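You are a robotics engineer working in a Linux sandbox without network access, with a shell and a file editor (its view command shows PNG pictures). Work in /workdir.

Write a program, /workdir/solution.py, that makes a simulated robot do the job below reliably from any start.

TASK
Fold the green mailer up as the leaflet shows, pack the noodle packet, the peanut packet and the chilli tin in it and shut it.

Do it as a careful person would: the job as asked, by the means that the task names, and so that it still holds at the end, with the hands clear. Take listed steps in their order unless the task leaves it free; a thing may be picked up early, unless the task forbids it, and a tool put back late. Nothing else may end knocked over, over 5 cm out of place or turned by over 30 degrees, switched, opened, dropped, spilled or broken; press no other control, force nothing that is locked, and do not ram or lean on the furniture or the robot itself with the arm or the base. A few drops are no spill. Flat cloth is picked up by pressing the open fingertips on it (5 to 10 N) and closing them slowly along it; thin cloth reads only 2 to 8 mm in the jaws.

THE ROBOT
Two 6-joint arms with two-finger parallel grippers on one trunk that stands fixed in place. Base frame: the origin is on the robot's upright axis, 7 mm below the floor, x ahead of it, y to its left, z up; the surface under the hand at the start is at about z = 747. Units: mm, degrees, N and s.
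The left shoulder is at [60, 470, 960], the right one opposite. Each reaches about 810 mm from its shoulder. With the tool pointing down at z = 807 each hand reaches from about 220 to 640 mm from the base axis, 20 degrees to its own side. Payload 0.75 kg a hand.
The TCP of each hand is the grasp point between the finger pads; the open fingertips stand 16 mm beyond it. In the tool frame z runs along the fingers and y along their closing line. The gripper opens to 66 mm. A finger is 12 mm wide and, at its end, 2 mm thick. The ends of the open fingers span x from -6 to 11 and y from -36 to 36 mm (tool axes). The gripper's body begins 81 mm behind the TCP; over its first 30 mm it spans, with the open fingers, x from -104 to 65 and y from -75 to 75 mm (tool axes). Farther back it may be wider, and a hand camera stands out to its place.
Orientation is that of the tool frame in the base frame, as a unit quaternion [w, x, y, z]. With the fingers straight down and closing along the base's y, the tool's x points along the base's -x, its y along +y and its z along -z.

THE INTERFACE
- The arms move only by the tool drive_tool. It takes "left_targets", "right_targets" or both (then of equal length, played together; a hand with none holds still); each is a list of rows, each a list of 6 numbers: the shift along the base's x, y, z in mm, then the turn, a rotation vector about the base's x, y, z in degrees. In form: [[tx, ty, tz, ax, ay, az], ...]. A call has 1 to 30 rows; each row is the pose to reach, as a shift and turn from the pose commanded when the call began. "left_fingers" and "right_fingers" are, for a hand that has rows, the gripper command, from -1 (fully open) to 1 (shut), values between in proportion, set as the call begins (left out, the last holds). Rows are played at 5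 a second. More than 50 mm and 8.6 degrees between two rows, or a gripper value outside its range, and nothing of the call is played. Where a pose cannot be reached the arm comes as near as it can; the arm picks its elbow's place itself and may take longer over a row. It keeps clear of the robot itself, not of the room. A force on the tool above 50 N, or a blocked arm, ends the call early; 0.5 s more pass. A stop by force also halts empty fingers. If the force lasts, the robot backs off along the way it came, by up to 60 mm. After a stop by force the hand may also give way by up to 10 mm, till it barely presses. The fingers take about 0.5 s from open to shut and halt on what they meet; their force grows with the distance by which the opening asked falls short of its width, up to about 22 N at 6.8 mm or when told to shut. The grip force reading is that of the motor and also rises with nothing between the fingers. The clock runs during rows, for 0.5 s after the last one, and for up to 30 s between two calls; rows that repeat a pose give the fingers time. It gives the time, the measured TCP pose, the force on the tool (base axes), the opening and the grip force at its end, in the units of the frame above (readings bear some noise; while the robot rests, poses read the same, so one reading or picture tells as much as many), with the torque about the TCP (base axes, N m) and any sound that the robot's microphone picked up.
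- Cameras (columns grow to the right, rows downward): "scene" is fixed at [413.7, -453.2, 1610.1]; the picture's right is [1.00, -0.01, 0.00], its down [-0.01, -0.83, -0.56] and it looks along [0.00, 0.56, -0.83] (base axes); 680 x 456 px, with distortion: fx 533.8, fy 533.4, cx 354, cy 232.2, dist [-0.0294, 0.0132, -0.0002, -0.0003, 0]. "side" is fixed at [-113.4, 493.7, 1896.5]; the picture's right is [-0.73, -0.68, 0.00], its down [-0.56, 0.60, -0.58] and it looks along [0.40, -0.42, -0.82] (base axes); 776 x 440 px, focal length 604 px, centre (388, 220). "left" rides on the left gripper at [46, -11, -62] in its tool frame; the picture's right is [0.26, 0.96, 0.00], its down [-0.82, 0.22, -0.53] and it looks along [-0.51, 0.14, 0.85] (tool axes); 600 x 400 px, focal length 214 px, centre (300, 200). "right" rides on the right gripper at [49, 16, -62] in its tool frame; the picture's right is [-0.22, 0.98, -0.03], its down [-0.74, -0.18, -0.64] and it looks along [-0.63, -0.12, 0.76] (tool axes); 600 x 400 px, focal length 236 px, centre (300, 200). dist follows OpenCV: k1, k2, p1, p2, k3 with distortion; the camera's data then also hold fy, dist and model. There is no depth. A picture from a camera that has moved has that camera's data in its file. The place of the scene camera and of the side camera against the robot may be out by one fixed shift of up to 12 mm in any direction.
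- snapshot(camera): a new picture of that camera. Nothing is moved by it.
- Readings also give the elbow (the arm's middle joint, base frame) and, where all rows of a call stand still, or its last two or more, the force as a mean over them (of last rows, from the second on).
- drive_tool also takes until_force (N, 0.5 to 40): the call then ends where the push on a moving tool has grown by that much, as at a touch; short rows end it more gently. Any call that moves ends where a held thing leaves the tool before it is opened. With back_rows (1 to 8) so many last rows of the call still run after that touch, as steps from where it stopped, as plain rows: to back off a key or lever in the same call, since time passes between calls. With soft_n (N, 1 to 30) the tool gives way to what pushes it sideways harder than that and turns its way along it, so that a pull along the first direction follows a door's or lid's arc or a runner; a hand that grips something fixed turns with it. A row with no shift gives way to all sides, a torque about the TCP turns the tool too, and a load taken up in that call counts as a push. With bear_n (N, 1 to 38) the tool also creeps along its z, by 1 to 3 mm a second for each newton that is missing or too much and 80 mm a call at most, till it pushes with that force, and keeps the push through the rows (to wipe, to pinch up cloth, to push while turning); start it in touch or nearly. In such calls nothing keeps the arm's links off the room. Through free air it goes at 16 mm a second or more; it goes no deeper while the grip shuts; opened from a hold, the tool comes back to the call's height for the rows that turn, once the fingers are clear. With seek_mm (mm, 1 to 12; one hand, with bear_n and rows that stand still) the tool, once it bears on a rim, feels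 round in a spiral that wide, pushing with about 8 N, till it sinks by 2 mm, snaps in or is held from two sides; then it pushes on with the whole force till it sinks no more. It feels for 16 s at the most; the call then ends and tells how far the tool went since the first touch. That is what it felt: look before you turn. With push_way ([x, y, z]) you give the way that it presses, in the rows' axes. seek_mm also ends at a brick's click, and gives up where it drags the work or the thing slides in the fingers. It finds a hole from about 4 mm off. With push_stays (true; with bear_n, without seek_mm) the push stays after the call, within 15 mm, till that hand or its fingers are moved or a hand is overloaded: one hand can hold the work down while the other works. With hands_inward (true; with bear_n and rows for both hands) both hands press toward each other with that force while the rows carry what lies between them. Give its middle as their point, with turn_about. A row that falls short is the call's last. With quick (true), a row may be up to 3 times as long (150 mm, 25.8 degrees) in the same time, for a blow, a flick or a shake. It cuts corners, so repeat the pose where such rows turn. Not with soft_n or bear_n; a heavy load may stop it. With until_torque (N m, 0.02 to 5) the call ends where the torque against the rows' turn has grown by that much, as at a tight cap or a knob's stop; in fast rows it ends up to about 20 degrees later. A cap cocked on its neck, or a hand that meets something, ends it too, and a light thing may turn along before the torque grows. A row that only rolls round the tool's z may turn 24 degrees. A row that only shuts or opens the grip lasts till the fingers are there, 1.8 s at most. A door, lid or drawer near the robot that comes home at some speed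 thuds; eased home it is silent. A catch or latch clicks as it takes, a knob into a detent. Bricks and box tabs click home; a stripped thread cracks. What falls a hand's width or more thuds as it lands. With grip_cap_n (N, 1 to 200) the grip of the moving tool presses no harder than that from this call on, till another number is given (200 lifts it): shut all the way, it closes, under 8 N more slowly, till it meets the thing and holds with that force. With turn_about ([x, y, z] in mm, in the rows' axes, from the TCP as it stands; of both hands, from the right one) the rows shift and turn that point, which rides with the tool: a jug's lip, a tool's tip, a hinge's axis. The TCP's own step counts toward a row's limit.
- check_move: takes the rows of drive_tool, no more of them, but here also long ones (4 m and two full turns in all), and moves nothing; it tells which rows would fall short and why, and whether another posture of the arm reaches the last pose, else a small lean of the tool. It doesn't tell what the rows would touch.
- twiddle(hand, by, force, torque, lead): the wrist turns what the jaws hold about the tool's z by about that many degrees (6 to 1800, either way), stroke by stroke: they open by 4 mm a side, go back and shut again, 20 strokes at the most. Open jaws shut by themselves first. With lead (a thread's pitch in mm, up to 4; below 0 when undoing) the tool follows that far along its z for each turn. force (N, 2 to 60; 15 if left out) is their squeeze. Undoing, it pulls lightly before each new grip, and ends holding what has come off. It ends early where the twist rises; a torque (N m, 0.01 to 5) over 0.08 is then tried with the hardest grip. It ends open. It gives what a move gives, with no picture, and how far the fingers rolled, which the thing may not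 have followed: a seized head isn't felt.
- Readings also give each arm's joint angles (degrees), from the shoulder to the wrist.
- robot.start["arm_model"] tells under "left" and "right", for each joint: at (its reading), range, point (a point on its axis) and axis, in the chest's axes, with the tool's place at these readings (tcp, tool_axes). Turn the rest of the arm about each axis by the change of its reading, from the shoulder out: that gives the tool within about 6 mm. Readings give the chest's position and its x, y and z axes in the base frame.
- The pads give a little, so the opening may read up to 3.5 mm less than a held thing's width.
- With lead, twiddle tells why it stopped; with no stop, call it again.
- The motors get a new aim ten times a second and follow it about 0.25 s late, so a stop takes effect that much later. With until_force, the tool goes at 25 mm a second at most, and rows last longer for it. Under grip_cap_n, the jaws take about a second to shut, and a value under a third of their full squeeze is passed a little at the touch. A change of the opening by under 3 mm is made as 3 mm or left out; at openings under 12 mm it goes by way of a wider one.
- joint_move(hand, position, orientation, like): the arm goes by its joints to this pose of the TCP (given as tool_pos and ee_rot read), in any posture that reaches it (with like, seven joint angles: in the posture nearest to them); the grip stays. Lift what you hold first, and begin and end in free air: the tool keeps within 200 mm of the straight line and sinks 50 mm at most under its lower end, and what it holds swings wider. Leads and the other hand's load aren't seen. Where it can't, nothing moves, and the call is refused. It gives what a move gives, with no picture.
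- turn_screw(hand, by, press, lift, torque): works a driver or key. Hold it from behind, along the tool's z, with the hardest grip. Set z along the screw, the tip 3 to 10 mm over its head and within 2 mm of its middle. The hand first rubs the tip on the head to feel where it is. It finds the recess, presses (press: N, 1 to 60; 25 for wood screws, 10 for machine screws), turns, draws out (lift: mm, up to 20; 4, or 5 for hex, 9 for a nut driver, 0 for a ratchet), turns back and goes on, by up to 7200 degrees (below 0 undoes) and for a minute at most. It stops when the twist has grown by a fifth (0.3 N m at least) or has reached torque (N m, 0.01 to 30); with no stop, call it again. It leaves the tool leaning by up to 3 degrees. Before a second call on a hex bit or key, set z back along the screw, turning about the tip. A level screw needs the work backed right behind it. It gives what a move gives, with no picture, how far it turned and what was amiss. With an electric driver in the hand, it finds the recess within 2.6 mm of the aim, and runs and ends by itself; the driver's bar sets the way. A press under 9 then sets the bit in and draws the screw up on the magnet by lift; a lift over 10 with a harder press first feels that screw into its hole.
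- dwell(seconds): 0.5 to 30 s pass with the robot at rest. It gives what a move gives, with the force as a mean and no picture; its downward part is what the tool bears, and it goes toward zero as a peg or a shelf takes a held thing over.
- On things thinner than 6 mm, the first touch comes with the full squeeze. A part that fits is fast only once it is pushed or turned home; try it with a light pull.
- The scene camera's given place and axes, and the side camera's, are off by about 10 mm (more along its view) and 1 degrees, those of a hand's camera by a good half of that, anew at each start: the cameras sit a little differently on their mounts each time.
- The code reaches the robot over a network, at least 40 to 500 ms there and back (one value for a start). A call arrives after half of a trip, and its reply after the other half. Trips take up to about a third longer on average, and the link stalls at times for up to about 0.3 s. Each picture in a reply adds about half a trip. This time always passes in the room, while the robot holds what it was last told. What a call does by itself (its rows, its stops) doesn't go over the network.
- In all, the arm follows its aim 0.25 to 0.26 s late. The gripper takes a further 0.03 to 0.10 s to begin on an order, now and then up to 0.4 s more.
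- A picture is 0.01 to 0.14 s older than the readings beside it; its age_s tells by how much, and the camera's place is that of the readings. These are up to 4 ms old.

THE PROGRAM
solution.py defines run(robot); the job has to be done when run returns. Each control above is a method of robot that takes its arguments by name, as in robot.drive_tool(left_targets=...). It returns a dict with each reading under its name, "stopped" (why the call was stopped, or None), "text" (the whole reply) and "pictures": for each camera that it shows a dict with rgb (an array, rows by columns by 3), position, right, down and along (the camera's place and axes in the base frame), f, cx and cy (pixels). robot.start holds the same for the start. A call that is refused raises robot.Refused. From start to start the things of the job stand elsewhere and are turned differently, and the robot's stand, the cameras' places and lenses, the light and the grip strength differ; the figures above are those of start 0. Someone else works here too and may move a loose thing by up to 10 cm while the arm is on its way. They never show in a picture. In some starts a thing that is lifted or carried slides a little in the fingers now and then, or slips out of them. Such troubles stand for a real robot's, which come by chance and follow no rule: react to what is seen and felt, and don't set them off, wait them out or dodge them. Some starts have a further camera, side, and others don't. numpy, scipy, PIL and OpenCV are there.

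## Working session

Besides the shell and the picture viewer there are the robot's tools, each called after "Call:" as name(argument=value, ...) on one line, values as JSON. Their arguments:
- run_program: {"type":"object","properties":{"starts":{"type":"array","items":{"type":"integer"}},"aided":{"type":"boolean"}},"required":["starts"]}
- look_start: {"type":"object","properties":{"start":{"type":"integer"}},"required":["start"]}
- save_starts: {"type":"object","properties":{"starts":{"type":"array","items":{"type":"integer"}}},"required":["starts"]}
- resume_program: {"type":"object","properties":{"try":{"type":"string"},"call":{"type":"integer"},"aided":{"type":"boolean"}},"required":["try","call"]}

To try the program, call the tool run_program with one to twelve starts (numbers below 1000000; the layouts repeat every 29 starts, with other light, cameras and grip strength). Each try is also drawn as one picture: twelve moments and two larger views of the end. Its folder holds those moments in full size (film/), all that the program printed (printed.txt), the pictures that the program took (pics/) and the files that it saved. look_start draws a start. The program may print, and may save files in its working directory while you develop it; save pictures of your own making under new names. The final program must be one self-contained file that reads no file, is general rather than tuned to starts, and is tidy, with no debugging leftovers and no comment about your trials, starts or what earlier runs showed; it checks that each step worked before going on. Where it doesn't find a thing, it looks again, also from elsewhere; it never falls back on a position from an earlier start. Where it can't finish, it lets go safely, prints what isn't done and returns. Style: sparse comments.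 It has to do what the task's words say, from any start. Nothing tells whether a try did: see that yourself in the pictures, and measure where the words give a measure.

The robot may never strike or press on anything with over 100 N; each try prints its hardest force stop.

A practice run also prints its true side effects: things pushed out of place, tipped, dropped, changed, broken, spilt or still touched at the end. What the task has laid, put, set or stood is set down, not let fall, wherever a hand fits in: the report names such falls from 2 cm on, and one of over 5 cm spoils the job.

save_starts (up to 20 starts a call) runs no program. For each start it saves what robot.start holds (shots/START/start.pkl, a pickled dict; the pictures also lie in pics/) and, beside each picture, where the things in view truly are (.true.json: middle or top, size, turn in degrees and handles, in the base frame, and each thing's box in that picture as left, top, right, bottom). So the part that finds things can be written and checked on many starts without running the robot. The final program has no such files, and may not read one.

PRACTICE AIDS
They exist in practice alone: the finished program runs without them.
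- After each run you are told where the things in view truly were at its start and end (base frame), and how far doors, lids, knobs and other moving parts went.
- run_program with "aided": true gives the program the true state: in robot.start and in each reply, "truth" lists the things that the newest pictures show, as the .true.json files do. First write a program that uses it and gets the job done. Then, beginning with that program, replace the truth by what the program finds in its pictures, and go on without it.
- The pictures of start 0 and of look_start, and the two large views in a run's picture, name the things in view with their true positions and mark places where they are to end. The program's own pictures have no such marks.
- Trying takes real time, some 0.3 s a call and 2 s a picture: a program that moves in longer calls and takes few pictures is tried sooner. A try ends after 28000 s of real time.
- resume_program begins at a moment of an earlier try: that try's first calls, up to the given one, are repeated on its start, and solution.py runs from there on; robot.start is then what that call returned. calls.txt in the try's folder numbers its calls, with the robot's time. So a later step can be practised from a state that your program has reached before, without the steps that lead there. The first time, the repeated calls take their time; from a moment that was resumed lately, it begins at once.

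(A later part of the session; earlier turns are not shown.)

```bash
cd /workdir && ls && ls dev tools runs && wc -l dev/*.py && cat dev/lab.py
```

```text
dev
mk
pics
runs
shots
solution.py
start0
tools
view
dev:
__pycache__
geo.py
kin.py
lab.py
lib0.py
motion.py
steps.py
vis.py

runs:
003_start0
004_start0
004_start12
005_start0
006_start0
007_start0
008_start0
009_start0
010_start0
011_start0
012_start0
013_start0
014_start0
015_start0
016_start0
017_start0
018_start0
019_start0
020_start0
021_start0

tools:
bundle0.py
calib1.py
calib2.py
grip.py
layouts.py
mock.py
montage.py
rect.py
sag.py
stiff.py
stiff2.py
   83 dev/geo.py
   85 dev/kin.py
   93 dev/lab.py
   44 dev/lib0.py
  168 dev/motion.py
   22 dev/steps.py
  145 dev/vis.py
  640 total
import numpy as np,pickle,time
from motion import *
from vis import *
np.set_printoptions(precision=1,suppress=True,linewidth=200)
NAMES={'front wall':'front','back wall':'back','lid':'lid','tuck flap':'tuck'}
for a,n in(('left','L'),('right','R')):
    for k,v in{'outer wall':'outer','wall top':'top','inner wall':'inner','front ear':'fear','back ear':'bear','lid wing':'wing'}.items():NAMES[a+' '+k]=v+n
def tstate(tr):
    A={};M=None
    for t in tr or []:
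        if t['name']=='green mailer':M=t
        elif t['name'][13:] in NAMES and 'now' in t:A[NAMES[t['name'][13:]]]=t['now']
    return M,A
def lean(az,tilt):
    return rot(Z,az)@np.array([np.sin(np.radians(tilt)),0,-np.cos(np.radians(tilt))])
def ori(az,tilt,roll):
    """fingers point toward azimuth az, tilt from vertical. roll 0: block on the upper side, hand camera beneath, closing line level"""
    return rot(Z,az)@rot(Y,-tilt)@rot(Z,roll)@np.diag([-1.,1,-1])
class Lab(Body):
    def __init__(s,robot,run='/workdir/runs/004_start0'):
        st,_=pickle.load(open(run+'/log.pkl','rb'))
        super().__init__(robot,{'arm_model':st['arm_model']})
        s.x=np.load(run+'/cal.npy');s.arms['left'].offset=s.x[4:10];s.arms['right'].offset=s.x[16:22]
        s.log=[];s.dy={'left':0,'right':0};s.locate();s.t0=time.time()
    def locate(s):
        M,_=tstate(s.reply.get('truth'));s.Rm=rot(Z,M['yaw']+90+s.x[3]);s.tm=np.array(M['centre'])+s.x[:3]
    def P(s,u,v,z,R): return s.Rm@[u,v,z]+s.tm,s.Rm@R
    def take(s,r):
        super().take(r)
        ex={k:v for k,v in r.items() if not k.startswith(('left_','right_','chest','text','time','truth','pictures','stops so','stopped in')) and 'joints allow' not in k and v}
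        if ex:print('  !',ex)
    def rep(s,tag='',hs=SIDES):
        M,A=tstate(s.reply.get('truth'));o=f"{tag:8s} #{s.robot._n if isinstance(s.robot._n,int) else ''}"
        for h in hs:
            a=s.arms[h];d=s.dy[h];p,R=a.pose();pa,Ra,_=a.aim();p=p+R[:,1]*d;e=(p-pa-Ra[:,1]*d)@s.Rm;p=(p-s.tm)@s.Rm
            o+=f" {h[0]}{p} e{e} F{(a.force@s.Rm).round().astype(int)} L{(a.load(Y*s.dy[h])@s.Rm).round().astype(int)} w{a.width:.0f}"
        if M:o+=f" M{np.array(M['centre']).astype(int)} {M['yaw']:.0f}/{M['tilt']:.0f}"
        print(o,' '.join(f'{k}={v:.0f}' for k,v in sorted(A.items()) if abs(v)>.9))
    def snap(s,*cs):
        for c in cs:
            r=s.robot.snapshot(camera=c);s.log.append(('pic',c,r['pictures'][c],s.reply,r.get('truth')));s.reply={**s.reply,'truth':r.get('truth')}
    def save(s): pickle.dump((s.robot.start,s.log),open('log.pkl','wb'));print('real',round(time.time()-s.t0))
    def F(s,u,v,z,R,dy=0,dx=0,f=(0,0,0)):
        p,R=s.P(u,v,z,R);o=R[:,1]*dy+R[:,0]*dx;f=s.Rm@f;return p-o,R,np.r_[f,np.cross(o,f)]
    def ang(s,*names):
        A=tstate(s.reply.get('truth'))[1];return '/'.join(f"{A.get(n,np.nan):.0f}" for n in names)
    def rel(s,h,dy=0):
        M,_=tstate(s.reply.get('truth'));p,R=s.arms[h].pose()
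        return (p+R[:,1]*dy-np.array(M['centre'])-s.x[:3])@rot(Z,M['yaw']+90+s.x[3])
c=lambda t:np.cos(np.radians(t));s=lambda t:np.sin(np.radians(t));tn=lambda t:np.tan(np.radians(t))
U,V=X,Y
def T(tu,tv,closing):
    """fingers point down and toward +u by tu, toward +v by tv"""
    return frame(rot(X,tv)@rot(Y,-tu)@-Z,np.array(closing,float))
def wrench(pose,f,at=np.zeros(3)): return (pose[0],pose[1],np.r_[f,np.cross(pose[1]@at,f)])
def follow(b,h,steps,dy=0,f=0,chunk=2,every=0,fmax=25,grips=None,names=()):
    """steps: (point, R, normal) in the mailer frame"""
    a=b.arms[h];at=Y*dy;b.dy[h]=dy;out=[]
    for i in range(0,len(steps),chunk):
        part=steps[i:i+chunk]
        r=b.move({h:[b.F(*p,R,dy,f=f*np.array(n)) for p,R,n in part]},step=12,grips=grips);grips=None
        n=b.Rm@part[-1][2];pt=lambda pose:pose[0]+pose[1]@at
        soft=n@(pt(a.tip_at(a.q_aim+a.give(a.q_aim,wrench(a.aim(),n,at)[2])))-pt(a.aim()));e=n@(pt(a.aim())-pt(a.pose()))
        out.append(f"{b.ang(*names)}:{f+e/soft:.0f}N{e:+.0f}");f=float(np.clip(f+.8*e/soft,0,fmax))
        if r:break
    print('  ',' '.join(out));return f
def hold(b,h,u,v,R,w=50,f=26,z=5.5):
    b.move({h:[b.F(u,v,25,R),b.F(u,v,z+3,R)]},grips={h:w});b.move({h:[b.F(u,v,z,R,f=(0,0,-k)) for k in(0,f/4,f*.6,f)]});b.dy[h]=0;b.locate()
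def up(b,h,d):
    p,R=b.arms[h].pose();b.move({h:[(p+b.Rm@np.array(k,float),R) for k in d]})
def drag(b,h,x,y,yaw,f=9):
    p,R=b.arms[h].pose();b.locate();d=yaw-logm(b.Rm)[2];t=np.array([x,y,b.tm[2]])
    b.move({h:[wrench((b.tm+(t-b.tm)*k+rot(Z,d*k)@(p-b.tm),rot(Z,d*k)@R),-f*Z) for k in np.linspace(0,1,12)]})
    if type(b.robot).__name__=='Mock':M=tstate(b.reply['truth'])[0];M['centre'][:2]=x,y;M['yaw']=yaw-90
    b.locate()
def ready(b,h,poses,rise=0):
    a=b.arms[h];best=None
    q0,_=a.solve(*poses[0][:2]);flip=q0+a.offset;flip[[3,5]]-=180*np.sign(flip[[3,5]]);flip[4]*=-1
    for k,seed in enumerate((q0,flip-a.offset)):
        q=seed;room=99;pitch=99
        for p0,p1 in zip(poses[:1]+poses,poses):
            for p,R,_ in between(p0,p1,30,8):
                q1,r=a.solve(p,R,q);room=min(room,r,50-np.abs(q1-q).max());q=q1;pitch=min(pitch,abs(q[4]))
        if best is None or (best[0]<10 and room>best[0]):best=(room,seed,k,pitch)
    if best[0]<8 or best[3]<12:print('   ready',h,'room %.0f pitch %.0f'%(best[0],best[3]))
    if best[2] or np.abs(best[1]-a.q)[3:].max()>100:rise=max(rise,130)
    if rise:
        p,R=a.pose();z=b.tm[2]+rise+60
        if p[2]<z:b.jump(h,(np.r_[p[:2],z],R))
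        b.jump(h,(np.r_[poses[0][0][:2],z],poses[0][1]),best[1])
    b.jump(h,poses[0],best[1])
def brace(b,h,f):
    p,R,w=b.arms[h].aim();return (p,R,np.r_[(b.Rm@np.array(f,float))[:2],w[2],0,0,0])
```

```bash
cd /workdir && cat dev/motion.py dev/kin.py && cat solution.py
```

```text
import numpy as np
from kin import *

X, Y, Z = np.eye(3)
SIDES = ("left", "right")
TIP = np.array([3.5, 0.0, 15.5])
STIFFNESS = np.array([70, 175, 240, 60, 135, 14]) * 1e3 * np.pi / 180


class Stuck(Exception):
    pass


def frame(along, closing):
    z = unit(along)
    y = unit(closing - z * (z @ closing))
    return np.c_[np.cross(y, z), y, z]


class Arm:
    """One arm with its joint offsets, sag and friction. Poses are those of the shut fingertips."""

    def __init__(self, start, side):
        self.side = side
        self.chain = Chain(start, side)
        self.offset = np.zeros(6)
        self.friction = np.array([0.26, 0.66, 0.42, 0.2, 0.15, 0.35])
        self.weight = np.ones(6)
        self.samples = []
        self.drift = np.zeros(3)
        self.read(start)
        self.resync()
        self.q_cmd = self.q - self.sag(self.q)

    def read(self, reply):
        rough = np.array(reply[self.side + "_joint angles"])[JOINTS]
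        self.tcp = np.array(reply[self.side + "_tool_pos"])
        p, _, points, axes = self.chain.fk(rough, True)
        J = np.cross(axes, p - points).T * np.pi / 180
        self.q = rough + J.T @ np.linalg.solve(J @ J.T + np.eye(3), self.tcp - p)
        self.width = reply[self.side + "_width"]
        self.force = np.array(reply[self.side + "_contact_force"])

    def resync(self):
        self.q_cmd = self.q.copy()
        self.q_aim = self.q.copy()
        self.push = np.zeros(6)
        self.lead = np.zeros(6)

    def sag(self, q):
        p, R, P, A = self.chain.fk(q, True)
        lever = np.cross([P[2] - P[1], P[4] - P[2], p - P[4], 100 * R[:, 0]], -1e-3 * Z) @ A.T
        gain = [[0, 3.6, 0, 0, 0, 0], [0, 1.45, 1.8, 0, 0, 0], [0, 0.9, 0.9, 2.6, 1.9, 0], [0, 0, 0, 0, 0, -1.8]]
        return np.sum(lever * gain, 0) * self.weight

    def give(self, q, push):
        p, R, points, axes = self.chain.fk(q, True)
        return (np.cross(axes, p + R @ TIP - points) @ push[:3] + axes @ push[3:]) / STIFFNESS

    def load(self, at=np.zeros(3)):
        """The force with which the hand pushes, from how far the joints trail their aims."""
        p, R, points, axes = self.chain.fk(self.q, True)
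        lever = np.cross(axes, p + R @ (TIP + at) - points) / STIFFNESS[:, None]
        trail = self.q_aim + self.give(self.q_aim, self.push) - self.q
        return np.linalg.lstsq(lever / self.friction[:, None], trail / self.friction, rcond=None)[0]

    def tip_at(self, q):
        p, R = self.chain.fk(q + self.offset)
        return p + R @ TIP, R

    def pose(self):
        return self.tip_at(self.q)

    def aim(self):
        return (*self.tip_at(self.q_aim), self.push)

    def solve(self, p, R, seed=None):
        q, room = self.chain.ik(p - R @ TIP, R, (self.q_aim if seed is None else seed) + self.offset)
        return q - self.offset, room

    def joints_along(self, poses):
        out, q = [], self.q_aim
        for p, R, push in poses:
            q, room = self.solve(p, R, q)
            if room < 1.5:
                raise Stuck(f"the {self.side} hand does not reach {np.round(p)}")
            out.append((q, push))
        return out

    def commands(self, path):
        """Motor aims that lead each joint by its friction and hold it up against its sag."""
        out, at, lead = [], self.q.copy(), self.lead.copy()
        for q, push in path:
            step = q - at
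            lead = np.where(np.abs(step) > 0.04, np.sign(step), lead)
            at = np.where(np.abs(step) > 0.04, q, at)
            out.append((q, q - self.sag(q) + lead * self.friction + self.give(q, push), lead, push))
        return out


def between(a, b, step, turn):
    w = logm(b[1] @ a[1].T)
    n = int(max(1, np.ceil(np.linalg.norm(b[0] - a[0]) / step), np.ceil(np.linalg.norm(w) / turn)))
    fa, fb = (pose[2] if len(pose) > 2 else np.zeros(6) for pose in (a, b))
    return [(a[0] + (b[0] - a[0]) * k, expm(w * k) @ a[1], fa + (fb - fa) * k) for k in np.arange(1, n + 1) / n]


class Body:
    def __init__(self, robot, model=None):
        self.robot = robot
        self.reply = robot.start
        self.arms = {s: Arm({**robot.start, **(model or {})}, s) for s in SIDES}
        self.sounds = []

    def take(self, reply):
        self.reply = reply
        for arm in self.arms.values():
            arm.read(reply)

    def jump(self, side, pose, seed=None):
        arm = self.arms[side]
        q, room = arm.solve(*pose[:2], seed)
        if room < 1.5:
            raise Stuck(f"the {side} hand does not reach {np.round(pose[0])}")
        q, q_cmd, lead, arm.push = arm.commands([(q, np.zeros(6))])[0]
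        p, R = arm.chain.fk(q_cmd)
        self.take(self.robot.joint_move(hand=side, position=p.tolist(), orientation=to_quat(R), like=np.insert(q_cmd, 2, 0).tolist()))
        arm.q_aim, arm.q_cmd, arm.lead = q, q_cmd, lead

    def play(self, paths, grips=None, **options):
        """Plays joint paths, one row a point. Returns why it stopped early, or None."""
        count = max(len(p) for p in paths.values())
        plans = {s: self.arms[s].commands(list(p) + [p[-1]] * (count - len(p))) for s, p in paths.items()}
        rows = {s: [] for s in plans}
        last = {s: self.arms[s].chain.fk(self.arms[s].q_cmd) for s in plans}
        for i in range(count):
            poses = {s: self.arms[s].chain.fk(plans[s][i][1]) for s in plans}
            parts = {s: between(last[s], poses[s], 48, 8.4) for s in plans}
            n = max(len(p) for p in parts.values())
            for s, part in parts.items():
                rows[s] += [(pose, plans[s][i]) for pose in part + [poses[s]] * (n - len(part))]
            last = poses
        origin = {s: self.arms[s].chain.fk(self.arms[s].q_cmd) for s in plans}
        for i in range(0, len(next(iter(rows.values()))), 30):
            args = dict(options)
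            for s, (p0, R0, *_) in origin.items():
                args[s + "_targets"] = [np.r_[p - p0, logm(R @ R0.T)].tolist() for (p, R, *_), _ in rows[s][i:i + 30]]
                if grips and s in grips and i == 0:
                    args[s + "_fingers"] = float(np.clip(1 - grips[s] / 33, -1, 1))
            self.take(self.robot.drive_tool(**args))
            for s in plans:
                arm = self.arms[s]
                origin[s], (arm.q_aim, arm.q_cmd, arm.lead, arm.push) = rows[s][i:i + 30][-1]
            if self.reply["stopped"]:
                for s in plans:
                    self.arms[s].resync()
                return self.reply["stopped"]
        return None

    def move(self, ways, step=35, turn=7, grips=None, **options):
        paths = {}
        for s, way in ways.items():
            poses, last = [], self.arms[s].aim()
            for pose in way:
                poses += between(last, pose, step, turn)
                last = pose
            paths[s] = self.arms[s].joints_along(poses)
        return self.play(paths, grips, **options)
import numpy as np
from scipy.spatial.transform import Rotation as Rot

JOINTS = [0, 1, 3, 4, 5, 6]


def unit(v):
    v = np.asarray(v, float)
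    return v / np.linalg.norm(v)


def rot(axis, deg):
    x, y, z = axis
    c, s = np.cos(np.radians(deg)), np.sin(np.radians(deg))
    k = 1 - c
    return np.array([[c + x * x * k, x * y * k - z * s, x * z * k + y * s],
                     [x * y * k + z * s, c + y * y * k, y * z * k - x * s],
                     [x * z * k - y * s, y * z * k + x * s, c + z * z * k]])


def expm(deg):
    n = np.linalg.norm(deg)
    return np.eye(3) if n < 1e-12 else rot(np.asarray(deg) / n, n)


def logm(R):
    return Rot.from_matrix(R).as_rotvec(degrees=True)


def from_quat(q):
    return Rot.from_quat([q[1], q[2], q[3], q[0]]).as_matrix()


def to_quat(R):
    x, y, z, w = Rot.from_matrix(R).as_quat()
    return [float(w), float(x), float(y), float(z)]


class Chain:
    def __init__(self, start, side):
        m = start["arm_model"][side]
        origin = np.array(start["chest position"])
        self.at = np.array(m["at"])[JOINTS]
        self.range = np.array(m["range"])[JOINTS]
        self.points = np.array(m["point"])[JOINTS] + origin
        self.axes = np.array([unit(m["axis"][j]) for j in JOINTS])
        self.tcp = np.array(m["tcp"]) + origin
        self.R = Rot.from_matrix(np.array(m["tool_axes"]).T).as_matrix()
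        tcp, self.R0, points, axes = self.fk(np.array([0, 0, 90.0, 0, 0, 0]), True)
        self.shoulder = points[1]
        self.upper, self.fore = points[2] - points[1], points[4] - points[2]
        self.hand = self.R0.T @ (tcp - points[4])
        self.signs = np.sign(axes[range(6), [2, 1, 1, 0, 1, 0]])

    def fk(self, q, full=False):
        R, t = np.eye(3), np.zeros(3)
        points, axes = [], []
        for p, a, d in zip(self.points, self.axes, q - self.at):
            points.append(R @ p + t)
            axes.append(R @ a)
            R = R @ rot(a, d)
            t = points[-1] - R @ p
        if full:
            return R @ self.tcp + t, R @ self.R, np.array(points), np.array(axes)
        return R @ self.tcp + t, R @ self.R

    def ik(self, p, R, near):
        """The joint angles nearest to `near`, and by how many degrees they stay inside their ranges."""
        w = p - R @ self.hand - self.shoulder
        a, b, c = np.linalg.norm(self.upper), np.linalg.norm(self.fore), np.linalg.norm(w)
        yaw = np.degrees(np.arctan2(w[1], w[0]))
        rise = np.arcsin(w[2] / c)
        upper = rise + np.arccos(min(1, (a * a + c * c - b * b) / (2 * a * c)))
        fore = rise - np.arccos(min(1, (b * b + c * c - a * a) / (2 * b * c)))
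        lift = np.degrees(np.arctan2(self.upper[2], self.upper[0]) - upper)
        pitch = np.degrees(np.arctan2(self.fore[2], self.fore[0]) - fore)
        M = (rot((0, 0, 1), yaw) @ rot((0, 1, 0), pitch)).T @ R @ self.R0.T
        best = None
        for s in (1, -1):
            wrist = np.degrees([np.arctan2(s * M[1, 0], -s * M[2, 0]), s * np.arccos(np.clip(M[0, 0], -1, 1)),
                                np.arctan2(s * M[0, 1], s * M[0, 2])])
            q = np.r_[yaw, lift, 90 + pitch - lift, wrist] * self.signs
            if best is None or np.abs(q - near).sum() < np.abs(best - near).sum():
                best = q
        return best, min((best - self.range[:, 0]).min(), (self.range[:, 1] - best).min(), a + b - c)
import sys; sys.path.insert(0,'/workdir/dev')
from steps import *
def run(robot):
    b=Lab(robot);P=b.P;F=b.F;a=b.arms['right'];l=b.arms['left']
    H=ori(-80,42,0)
    b.jump('left',F(15,20,50,H));hold(b,'left',15,20,H,66,9);drag(b,'left',410,-115,15)
    up(b,'left',[(0,0,15)]);hold(b,'left',20,55,ori(-90,42,0),50,32);b.rep('hold',['left'])
    v=35;dy=33;b.dy['right']=dy
    def arc(t,r,N=0,dn=0):return F(-56.5-r*c(t),v,z0+r*s(t),T(tu,tv,-U),dy,f=(N*c(t),0,-N*s(t)*.5-dn))
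    def go(L):b.play({'right':a.joints_along([arc(*x) for x in L]),'left':l.joints_along([brace(b,'left',(-.4*x[2],0,0)) for x in L])})
    def at():p,R=a.pose();return ((p+R[:,1]*dy-b.tm)@b.Rm)[[0,2]]
    tu,tv,z0=15,0,0
    ready(b,'right',[arc(25,85),arc(0,69)]);b.snap('right')
    for tu,tv,N,D in((15,0,14,20),(30,0,14,20),(42,0,14,20),(30,0,8,12),(30,15,14,20),(30,15,8,12),(15,15,8,12),(30,0,14,6)):
        z0=2*s(tu)+5.5*s(tv)-.8;b.locate()
        b.move({'right':[arc(10,72),arc(3,67),arc(0,67),arc(0,67,0,4)]},step=8);print(tu,tv,N,D,'touch',at(),end=' ')
        go([(0,67,0,D/2),(0,67,0,D)]);print('press',at(),end=' ')
        go([(0,65,N/2,D),(0,63,N,D)]);print('push',at(),end=' ')
        go([(0,63,N,D*k) for k in(.8,.6,.4,.2)]);print('in',at(),end=' ')
        go([(t,63,N,-t/4) for t in(0,2,4,6,9,12)]);print('lift',at(),b.ang('front'),end=' ')
        b.take(robot.dwell(seconds=2));print(b.ang('front'),end=' ')
        go([(8,63,N*.5),(5,64,0),(8,72,0)]);print(b.ang('front'))
        b.move({'right':[arc(15,55),arc(3,55,0,4),arc(15,55)]},step=8)
    b.save()
```

View /workdir/start0/pics/000_scene.png

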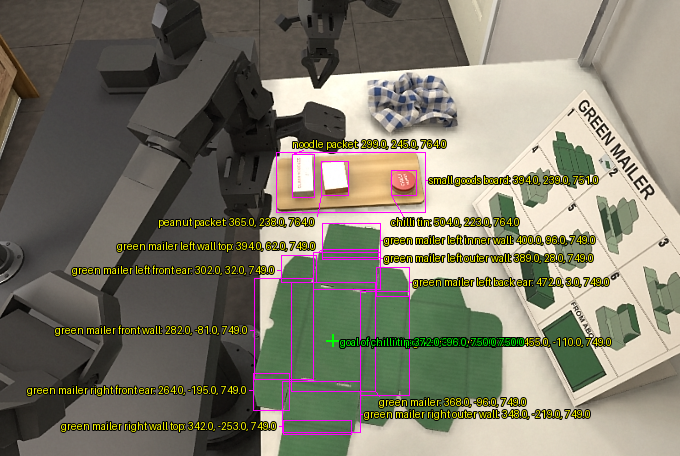

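```bash
cd /workdir && cat dev/vis.py dev/steps.py dev/geo.py && cat mk tools/mock.py
```

```text
import cv2
import numpy as np
from kin import *

CARD = 3.2
HALF_U, HALF_V, WALL = 56.5, 93.3, 63.0


def _mirror(half):
    return half + [(u, -v) for u, v in half[::-1]]


def _panels():
    """name: (parent, point on the crease, way in which the panel lies from it, outline on the flat blank)"""
    out = {
        "base": (None, (0, 0), (1, 0), _mirror([(-56.5, 93.3), (56.5, 93.3)])),
        "front": ("base", (-56.5, 0), (-1, 0), _mirror([(-56.5, 90.5), (-119.4, 90.5), (-119.4, 11), (-111.6, 8), (-108.6, 2)])),
        "back": ("base", (56.5, 0), (1, 0), _mirror([(56.5, 90.5), (119.5, 90.5)])),
        "lid": ("back", (119.5, 0), (1, 0), _mirror([(119.5, 83), (229.7, 83)])),
        "tuck": ("lid", (228.7, 0), (1, 0), _mirror([(228.7, 77.4), (266, 77.4), (276.5, 74.2), (283, 67.7), (286.3, 58)])),
    }
    ear = [(59.5, 90), (58, 138), (61, 142.1), (101.3, 142.4), (115.9, 117), (117.4, 90)]
    wing = [(122, 82), (124, 93), (132.2, 106.8), (146.6, 121.3), (168.3, 136.1), (203.8, 136.1), (223, 82)]
    for s, n in ((1, "L"), (-1, "R")):
        def side(points, k=1):
            return [(k * u, s * v) for u, v in points]
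        out["outer" + n] = ("base", (0, s * 93.3), (0, s), side([(-58, 93.3), (-58, 157), (58, 157), (58, 93.3)]))
        out["top" + n] = ("outer" + n, (0, s * 156.3), (0, s), side([(-53.6, 156.3), (-53.6, 163.2), (53.6, 163.2), (53.6, 156.3)]))
        out["inner" + n] = ("top" + n, (0, s * 163.2), (0, s), side([(-53.6, 163.2), (-50.7, 224.6), (50.7, 224.6), (53.6, 163.2)]))
        out["fear" + n] = ("front", (0, s * 90), (0, s), side(ear, -1))
        out["bear" + n] = ("back", (0, s * 90), (0, s), side(ear))
        out["wing" + n] = ("lid", (0, s * 82), (0, s), side(wing))
    return out


PANELS = _panels()


def panel_frames(angles):
    frames = {}
    for name, (parent, pivot, way, _) in PANELS.items():
        if parent is None:
            frames[name] = (np.eye(3), np.zeros(3))
            continue
        R0, t0 = frames[parent]
        R = rot((way[1], -way[0], 0), angles.get(name, 0.0))
        p = np.array([*pivot, 0.0])
        frames[name] = (R0 @ R, t0 + R0 @ (p - R @ p))
    return frames


def _edge_samples(gap=5.0):
    rows = []
    for i, (_, _, _, poly) in enumerate(PANELS.values()):
        poly = np.array(poly, float)
        nxt = np.roll(poly, -1, 0)
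        turn = np.sign(np.sum(poly[:, 0] * nxt[:, 1] - poly[:, 1] * nxt[:, 0]))
        for e, (a, b) in enumerate(zip(poly, nxt)):
            n = int(np.linalg.norm(b - a) / gap)
            t = unit(b - a)
            for k in range(n):
                rows.append([i, *(a + (b - a) * (k + 0.5) / n), 0, *t, 0, turn * t[1], -turn * t[0], 0, e])
    rows = np.array(rows)
    return rows[:, 0].astype(int), rows[:, 1:4], rows[:, 4:7], rows[:, 7:10], rows[:, 10].astype(int)


S_PANEL, S_POINT, S_ALONG, S_OUT, S_EDGE = _edge_samples()


class Picture:
    def __init__(self, data):
        self.rgb = np.asarray(data["rgb"], np.uint8)
        self.p = np.array(data["position"], float)
        self.R = Rot.from_matrix(np.array([data["right"], data["down"], data["along"]], float).T).as_matrix()
        self.f = np.array([data["f"], data.get("fy", data["f"])], float)
        self.c = np.array([data["cx"], data["cy"]], float) - 0.5
        self.dist = np.array(data["dist"], float) if data.get("dist") is not None else None
        self.h, self.w = self.rgb.shape[:2]
        self.smooth = cv2.GaussianBlur(self.rgb.astype(np.float32), (0, 0), 0.7)
        lg = np.log(self.smooth + 6)
        chroma = np.dstack([lg[..., 1] - lg[..., 0], lg[..., 1] - lg[..., 2]])
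        bright = self.smooth.min(2)
        grey = (bright > 0.6 * np.percentile(bright, 95)) & (self.smooth.max(2) < 250) & (np.abs(chroma).max(2) < 0.33)
        self.cast = np.median(chroma[grey], 0) if grey.sum() > 500 else np.zeros(2)
        self.chroma = (chroma - self.cast).astype(np.float32)
        self.green = np.minimum(self.chroma[..., 0], self.chroma[..., 1] * 1.3)

    def pixels(self, local):
        xy = local[..., :2] / np.maximum(local[..., 2:], 5.0)
        if self.dist is not None:
            k1, k2, p1, p2, k3 = self.dist
            x, y = xy[..., 0], xy[..., 1]
            r2 = np.minimum(x * x + y * y, 2.0)
            k = 1 + r2 * (k1 + r2 * (k2 + r2 * k3))
            xy = np.stack([x * k + 2 * p1 * x * y + p2 * (r2 + 2 * x * x), y * k + p1 * (r2 + 2 * y * y) + 2 * p2 * x * y], -1)
        return xy * self.f + self.c


def sample(image, px):
    px = px.astype(np.float32)
    return cv2.remap(image, px[..., 0], px[..., 1], cv2.INTER_LINEAR, borderMode=cv2.BORDER_REPLICATE)


def silhouette(pic, R, t, angles):
    """R, t take the mailer's frame to the camera's."""
    frames = list(panel_frames(angles).values())
    Rs = np.array([R @ f[0] for f in frames])
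    ts = np.array([R @ f[1] + t for f in frames])
    mask = np.zeros((pic.h, pic.w), np.uint8)
    for Rp, tp, (_, _, _, poly) in zip(Rs, ts, PANELS.values()):
        px = pic.pixels(np.c_[poly, np.zeros(len(poly))] @ Rp.T + tp)
        cv2.fillPoly(mask, [np.round(np.clip(px, -8000, 8000) * 8).astype(np.int32)], 1, shift=3)
    Rk = Rs[S_PANEL]
    P = np.einsum("nij,nj->ni", Rk, S_POINT) + ts[S_PANEL]
    px = pic.pixels(P)
    along = pic.pixels(P + np.einsum("nij,nj->ni", Rk, S_ALONG)) - px
    n = np.c_[along[:, 1], -along[:, 0]] / (np.linalg.norm(along, axis=1, keepdims=True) + 1e-9)
    n *= np.sign(np.sum(n * (pic.pixels(P + np.einsum("nij,nj->ni", Rk, S_OUT)) - px), 1, keepdims=True))
    face = np.sign(np.sum(n * (pic.pixels(P + Rk[:, :, 2]) - px), 1)) * CARD / 2
    px = pic.pixels(P + Rk[:, :, 2] * face[:, None])
    ok = (P[:, 2] > 25) & (px > 3).all(1) & (px < [pic.w - 4, pic.h - 4]).all(1)
    scale = pic.f[0] / np.maximum(P[:, 2:], 25)
    for d in (np.full_like(scale, 2.0), np.maximum(4.5, 5 * scale)):
        ok &= sample(mask, (px + n * d)[None])[0] == 0
    idx = np.flatnonzero(ok)
    return idx, face[idx], px[idx], n[idx], mask


def find_edges(pic, px, n, reach):
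    """The distance along each normal to the nearest place where green ends (nan if none)."""
    s = np.arange(-reach - 4, reach + 4.1, 0.5)
    line = px[:, None] + n[:, None] * s[None, :, None]
    green = sample(pic.green, line)
    colour = sample(pic.smooth, line)
    step = np.zeros(green.shape)
    step[:, 1:-1] = (colour[:, 2:] - colour[:, :-2]) @ np.array([0.4, 0.3, 0.3])
    inside, outside = np.roll(green, 6, 1), np.roll(green, -6, 1)
    red_in, red_out = np.roll(colour[..., 0], 6, 1), np.roll(colour[..., 0], -6, 1)
    good = (inside > 0.15) & (outside < 0.5 * inside) & (red_out > 1.25 * red_in)
    good &= (step >= np.roll(step, 1, 1)) & (step > np.roll(step, -1, 1)) & (step > 0.12 * (red_out - red_in))
    good[:, :8] = good[:, -8:] = False
    k = np.argmin(np.where(good, np.abs(s), 1e9), 1).clip(1, len(s) - 2)
    i = np.arange(len(px))
    a, b, c = step[i, k - 1], step[i, k], step[i, k + 1]
    return np.where(good[i, k], s[k] + 0.25 * (a - c) / np.minimum(a - 2 * b + c, -1e-6), np.nan)
from lab import *
def wall_pose(sg,th,r,e,delta,phi):
    """contact on the outer face of the right ear, e along the ear from its crease (below 0: on the wall)"""
    rr=np.array([sg*c(th),0,s(th)]);n=np.array([-sg*s(th),0,c(th)]);ee=-V*c(delta)+n*s(delta);m=V*s(delta)+n*c(delta)
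    p=np.array([sg*56.5,-90,0])+r*rr+(e*ee-1.6*m if e>0 else -e*V-1.6*n)
    return p,frame(-(ee*c(phi)+rr*s(phi)),m),n
def enter(b,sg):
    F=b.F;R=ori(90,55,-90);dy=-33;u=80*sg;b.dy['right']=dy;name='bearR' if sg>0 else 'fearR'
    def arc(t,r,f=0): return F(u,-90-r*c(t),r*s(t),R,dy,f=(0,f*c(t),-f*s(t)))
    for N in(10,10,12):
        b.move({'right':[arc(15,62),arc(5,60),arc(.2,58)]},step=8,grips={'right':66})
        b.move({'right':[arc(.2,55),arc(.2,52,1),arc(.2,52,N/2),arc(.2,52,N),arc(.2,52,N),arc(.2,52,N)]+[arc(t,52,N) for t in (3,8,14,20,24)]+[arc(20,52,N/2),arc(15,62)]});b.rep('free',['right']);b.locate()
        if float(b.ang(name))>1.5:break
    b.move({'right':[arc(2,62),arc(.5,57),arc(.5,46,3)]},step=5);b.rep('under',['right'])
CARRY=((0,26,42,12,0),(0,30,34,24,0),(3,36,22,35,0),(8,42,10,35,3),(14,46,0,33,6),(20,47,-8,28,9),(26,47,-8,24,12),(32,47,-8,21,14),(38,47,-8,18,16),(44,47,-8,15,17),(50,47,-8,12,18),(56,47,-8,8,19),(62,47,-8,4,20),(68,47,-8,0,20),(74,47,-8,-4,20),(80,47,-8,-8,20))
def carry(sg):
    out=[]
    for th,r,e,d,phi in CARRY:
        p,_,n=wall_pose(sg,th,r,e,d,phi);out.append((p,wall_pose(sg,th,r,e,max(d,35-th),phi)[1],n))
    return out
def top_fork(th,r,v=-20,phi=90):
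    p,R,n=wall_pose(-1,th,r,-90-v,0,phi);return (*(p+1.6*n),R)
"""offline clearance checks and drawing"""
import cv2, numpy as np
from scipy.spatial import ConvexHull
from motion import *
from vis import PANELS, panel_frames
def box(x,y,z): return [(a,b,c) for a in x for b in y for c in z]
_c={}
def parts(w,side='right'):
    key=(round(w),side)
    if key in _c:return _c[key]
    P={}
    for s,n in((1,'f+'),(-1,'f-')):
        h=w/2
        P[n]=box((-2,9),(s*h,s*(h+2.5)),(15.5,))+box((-19,26),(s*h,s*(h+20)),(-35,))+box((-25,32),(s*h,s*(h+20)),(-50,-75))
    P['rail']=box((-25,38),(-75,75),(-75,-100))
    P['block']=box((-112,-60),(-21,21),(-92,-145))+box((-30,),(-21,21),(-110,-145))
    cy=16 if side=='right' else -11
    P['cam']=box((34,65),(cy-18,cy+18),(-52,-88))
    P['motor']=box((-32,32),(-32,32),(-100,-225))
    out={}
    for n,v in P.items():
        v=np.array(v,float)-TIP;H=ConvexHull(v)
        pts=[v]
        for a,b,c in H.simplices:
            for i,j in((a,b),(b,c),(a,c)):
                k=int(np.linalg.norm(v[i]-v[j])/8)+2;pts.append(np.linspace(v[i],v[j],k))
        out[n]=(v,H.simplices,np.unique(H.equations.round(5),axis=0),np.unique(np.vstack(pts).round(1),axis=0))
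    _c[key]=out;return out
def dist(pts,pose,w,side):
    L=(pts-pose[0])@pose[1]
    return {n:(L@e[:,:3].T+e[:,3]).max(1).min() for n,(v,_,e,_) in parts(w,side).items()}
def cloud(pose,w,side): return np.vstack([p[3] for p in parts(w,side).values()])@pose[1].T+pose[0]
def _pp():
    o={}
    for n,(_,_,_,poly) in PANELS.items():
        poly=np.array(poly,np.float32);lo,hi=poly.min(0),poly.max(0)
        g=[(a,b) for a in np.arange(lo[0],hi[0],4) for b in np.arange(lo[1],hi[1],4) if cv2.pointPolygonTest(poly,(float(a),float(b)),False)>0]
        for a,b in zip(poly,np.roll(poly,-1,0)):g+=list(np.linspace(a,b,int(np.linalg.norm(a-b)/2)+2))
        o[n]=np.c_[np.array(g),np.zeros(len(g))]
    return o
PP=_pp()
def check(hands,angles,lim=8):
    """hands {side:(pose,w)} in the mailer frame"""
    out=[];F=panel_frames(angles)
    for s,(pose,w) in hands.items():
        for n,(R,t) in F.items():
            for k,d in dist(PP[n]@R.T+t,pose,w,s).items():
                if d-1.6<lim:out.append(f'{s[0]}.{k}-{n}:{d-1.6:.0f}')
        for k,p in parts(w,s).items():
            z=(p[0]@pose[1].T+pose[0])[:,2].min()+1.6
            if z<lim:out.append(f'{s[0]}.{k}-table:{z:.0f}')
    if len(hands)==2:
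        d=dist(cloud(*hands['left'],'left'),*hands['right'],'right');k=min(d,key=d.get)
        if d[k]<30:out.append(f'HANDS r.{k}:{d[k]:.0f}')
    return ' '.join(out)
def draw(hands,angles,az=-120,el=30,size=330,scale=.62,centre=(20,0,70),text=''):
    d=-np.array([np.cos(np.radians(el))*np.cos(np.radians(az)),np.cos(np.radians(el))*np.sin(np.radians(az)),np.sin(np.radians(el))])
    r=unit(np.cross(d,Z));C=np.array([r,np.cross(d,r),d])
    img=np.full((size,size,3),235,np.uint8);zb=np.full((size,size),1e9);yy,xx=np.mgrid[:size,:size]
    def poly(v,col):
        q=(v-centre)@C.T*scale+[size/2,size/2,0];n=np.cross(q-q.mean(0),np.roll(q,-1,0)-q.mean(0)).sum(0)
        if abs(n[2])<1e-6:return
        m=np.zeros((size,size),np.uint8);cv2.fillPoly(m,[np.round(q[:,:2]).astype(np.int32)],1)
        z=np.clip(q[0,2]-(n[0]*(xx-q[0,0])+n[1]*(yy-q[0,1]))/n[2],q[:,2].min(),q[:,2].max());k=(m>0)&(z<zb);zb[k]=z[k]
        img[k]=np.array(col)*(.45+.55*abs(unit(n)@unit([.3,.6,.7])))
    for i,(n,(R,t)) in enumerate(panel_frames(angles).items()):
        p=np.array(PANELS[n][3]);poly(np.c_[p,np.zeros(len(p))]@R.T+t,(70+i%3*25,170+i%2*30,70))
    for s,(pose,w) in hands.items():
        for n,(v,tri,_,_) in parts(w,s).items():
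            for t in tri:poly(v[t]@pose[1].T+pose[0],(220,120,90) if s=='left' else (90,110,230))
    cv2.putText(img,text,(3,14),0,.45,(0,0,0));return img
def sheet(imgs,name,cols=4):
    imgs=list(imgs)+[np.zeros_like(imgs[0])]*(-len(imgs)%cols)
    cv2.imwrite(name,np.vstack([np.hstack(imgs[i:i+cols]) for i in range(0,len(imgs),cols)]))
import pickle
_st=pickle.load(open('/workdir/shots/0/start.pkl','rb'));CH={s:Chain(_st,s) for s in SIDES}
def joints(side,poses,boxpose,w=0,show=True):
    Rm=rot(Z,boxpose[2]);tm=np.array([*boxpose[:2],749.]);q=np.array([0,0,90,0,90,0.]);out=[]
    for p,R in poses:
        pw,Rw=Rm@p+tm,Rm@R;q,m=CH[side].ik(pw-Rw@TIP,Rw,q);C=cloud((pw,Rw),w,side)
        out.append((q,m,np.maximum(C[:,0]-183,C[:,2]-839).min()))
        if show:print('   ',q.round().astype(int),'room %.0f platform %.0f'%out[-1][1:])
    return out
#!/bin/bash
python3 /workdir/tools/mock.py "$@" 2>&1 | cut -c1-200 > /tmp/mk.txt; head -4 /tmp/mk.txt; [ $(wc -l < /tmp/mk.txt) -gt 4 ] && tail -n +5 /tmp/mk.txt | tail -5; true
import sys;sys.path.insert(0,'/workdir/dev')
from kin import *
import pickle,runpy,copy,io,contextlib
class Mock:
    class Refused(Exception):pass
    def __init__(s,st):
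        s.start=st;s.r=dict(st);s.ch={h:Chain(st,h) for h in('left','right')};s.q={h:s.ch[h].at.copy() for h in s.ch};s._n=0
        import motion;s.arms={h:motion.Arm(st,h) for h in s.ch};s.qr={h:s.q[h].copy() for h in s.ch}
        for h in s.ch:s.q[h]=s.q[h]-s.arms[h].sag(s.q[h])
    def to(s,h,p,R,near=None):
        q,m=s.ch[h].ik(p,R,s.q[h] if near is None else near)
        if m<0:print('LIMIT',s._n,h,q.round(),file=sys.stderr)
        if near is None and np.abs(q-s.q[h]).max()>25:print('FAST',s._n,h,s.q[h].round(),q.round(),file=sys.stderr)
        s.q[h]=q;a=s.arms[h];c=q+a.sag(q);s.qr[h]=np.clip(s.qr[h],c-a.friction,c+a.friction)
    def out(s):
        s._n+=1
        for h in s.ch:
            p,R=s.ch[h].fk(s.qr[h]);s.r[h+'_tool_pos']=p.tolist();s.r[h+'_ee_rot']=to_quat(R);s.r[h+'_joint angles']=np.insert(s.qr[h],2,0).tolist()
        return dict(s.r)
    def joint_move(s,hand,position,orientation,like=None):
        s.to(hand,np.array(position),from_quat(orientation),np.array(like)[JOINTS]);return s.out()
    def drive_tool(s,**k):
        for h in s.ch:
            if h+'_targets' in k:
                p,R=s.ch[h].fk(s.q[h]);assert len(k[h+'_targets'])<=30
                for r in k[h+'_targets']:s.to(h,p+r[:3],expm(r[3:])@R)
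                if h+'_fingers' in k:s.r[h+'_width']=33*(1-k[h+'_fingers'])
        return s.out()
    def snapshot(s,camera):return s.out()
    def dwell(s,seconds):return s.out()
if __name__=='__main__':
    import os;os.chdir('/tmp')
    st,_=pickle.load(open('/workdir/runs/004_start0/log.pkl','rb'))
    m=Mock(st)
    with contextlib.redirect_stdout(io.StringIO()): runpy.run_path('/workdir/solution.py')['run'](m)
    print('ok',m._n)
```

```bash
cd /workdir && ls view runs/020_start0 runs/020_start0/pics | head -80; cat runs/020_start0/solution.py; cat tools/montage.py
```

```text
runs/020_start0:
calls.txt
film
film.png
log.pkl
pics
printed.txt
solution.py

runs/020_start0/pics:
000_left.json
000_left.png
000_right.json
000_right.png
000_scene.json
000_scene.png
000_side.json
000_side.png
012_right.json
012_right.png
040_scene.json
040_scene.png
043_right.json
043_right.png
048_right.json
048_right.png
059_scene.json
059_scene.png
060_side.json
060_side.png

view:
a.png
b.png
c.png
cal.pkl
import sys; sys.path.insert(0,'/workdir/dev')
from steps import *
def run(robot):
    b=Lab(robot);P=b.P;F=b.F;a=b.arms['right']
    H=ori(-80,42,0)
    b.jump('left',F(15,45,50,H));hold(b,'left',15,45,H,66,9);drag(b,'left',385,-140,12);b.rep('drag',['left'])
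    up(b,'left',[(0,0,15)]);hold(b,'left',12,55,ori(-90,42,0),66,32);b.rep('hold',['left'])
    C=carry(1)
    def fork(t,back=0,f=0):
        p,R,n=wall_pose(1,t,28,13,0,42);return F(*(p+1.6*n-R[:,2]*back),R,f=(0,0,-f))
    ready(b,'right',[F(80,-152,40,ori(90,55,-90),-33)]+[F(*p,R,-33) for p,R,n in C]+[fork(t) for t in(60,90,128)]);b.snap('right')
    enter(b,1)
    follow(b,'right',C,-33,1,chunk=1,names=['back','bearR','wingR']);b.take(robot.dwell(seconds=5));b.rep('held');b.snap('scene')
    b.move({'right':[F(*wall_pose(1,t,47,e,0,22)[0],wall_pose(1,t,47,e,d,22)[1],-33) for t,e,d in((70,-8,0),(55,-8,0),(40,0,12),(36,65,15))]});b.rep('free',['right'])
    up(b,'left',[(0,0,20),(0,150,90)]);b.snap('right');b.rep();b.locate()
    t0=float(b.ang('back'));b.dy['right']=0
    t0=max(t0,60)
    b.move({'right':[fork(t0,55)]},grips={'right':60});b.move({'right':[fork(t0)]},step=15);b.rep('in',['right'])
    b.move({'right':[fork(t0)]*4},grips={'right':0});b.rep('pinch',['right']);b.snap('right')
    for t in(65,80,95,110,120,128):
        b.move({'right':[fork(k) for k in np.linspace(t0,t,4)[1:]]+[fork(t)]*6});t0=t;b.rep(f'{t}',['right'])
    b.take(robot.dwell(seconds=5));b.rep('held',['right']);b.snap('scene','side')
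    b.save()
import sys,cv2,numpy as np
def montage(files,cols,scale,out,labels=None):
    ims=[]
    for i,f in enumerate(files):
        im=cv2.imread(f) if isinstance(f,str) else f
        im=cv2.resize(im,None,fx=scale,fy=scale,interpolation=cv2.INTER_AREA if scale<1 else cv2.INTER_CUBIC)
        lab=labels[i] if labels else (f[-28:] if isinstance(f,str) else str(i))
        cv2.putText(im,lab,(3,12),0,0.42,(0,0,0),3);cv2.putText(im,lab,(3,12),0,0.42,(0,255,255),1)
        ims.append(im)
    h=max(i.shape[0] for i in ims);w=max(i.shape[1] for i in ims)
    rows=(len(ims)+cols-1)//cols
    M=np.zeros((rows*h,cols*w,3),np.uint8)
    for i,im in enumerate(ims):
        M[i//cols*h:i//cols*h+im.shape[0],i%cols*w:i%cols*w+im.shape[1]]=im
    cv2.imwrite(out,M)
if __name__=='__main__':
    montage(sys.argv[4:],int(sys.argv[2]),float(sys.argv[3]),sys.argv[1])
```

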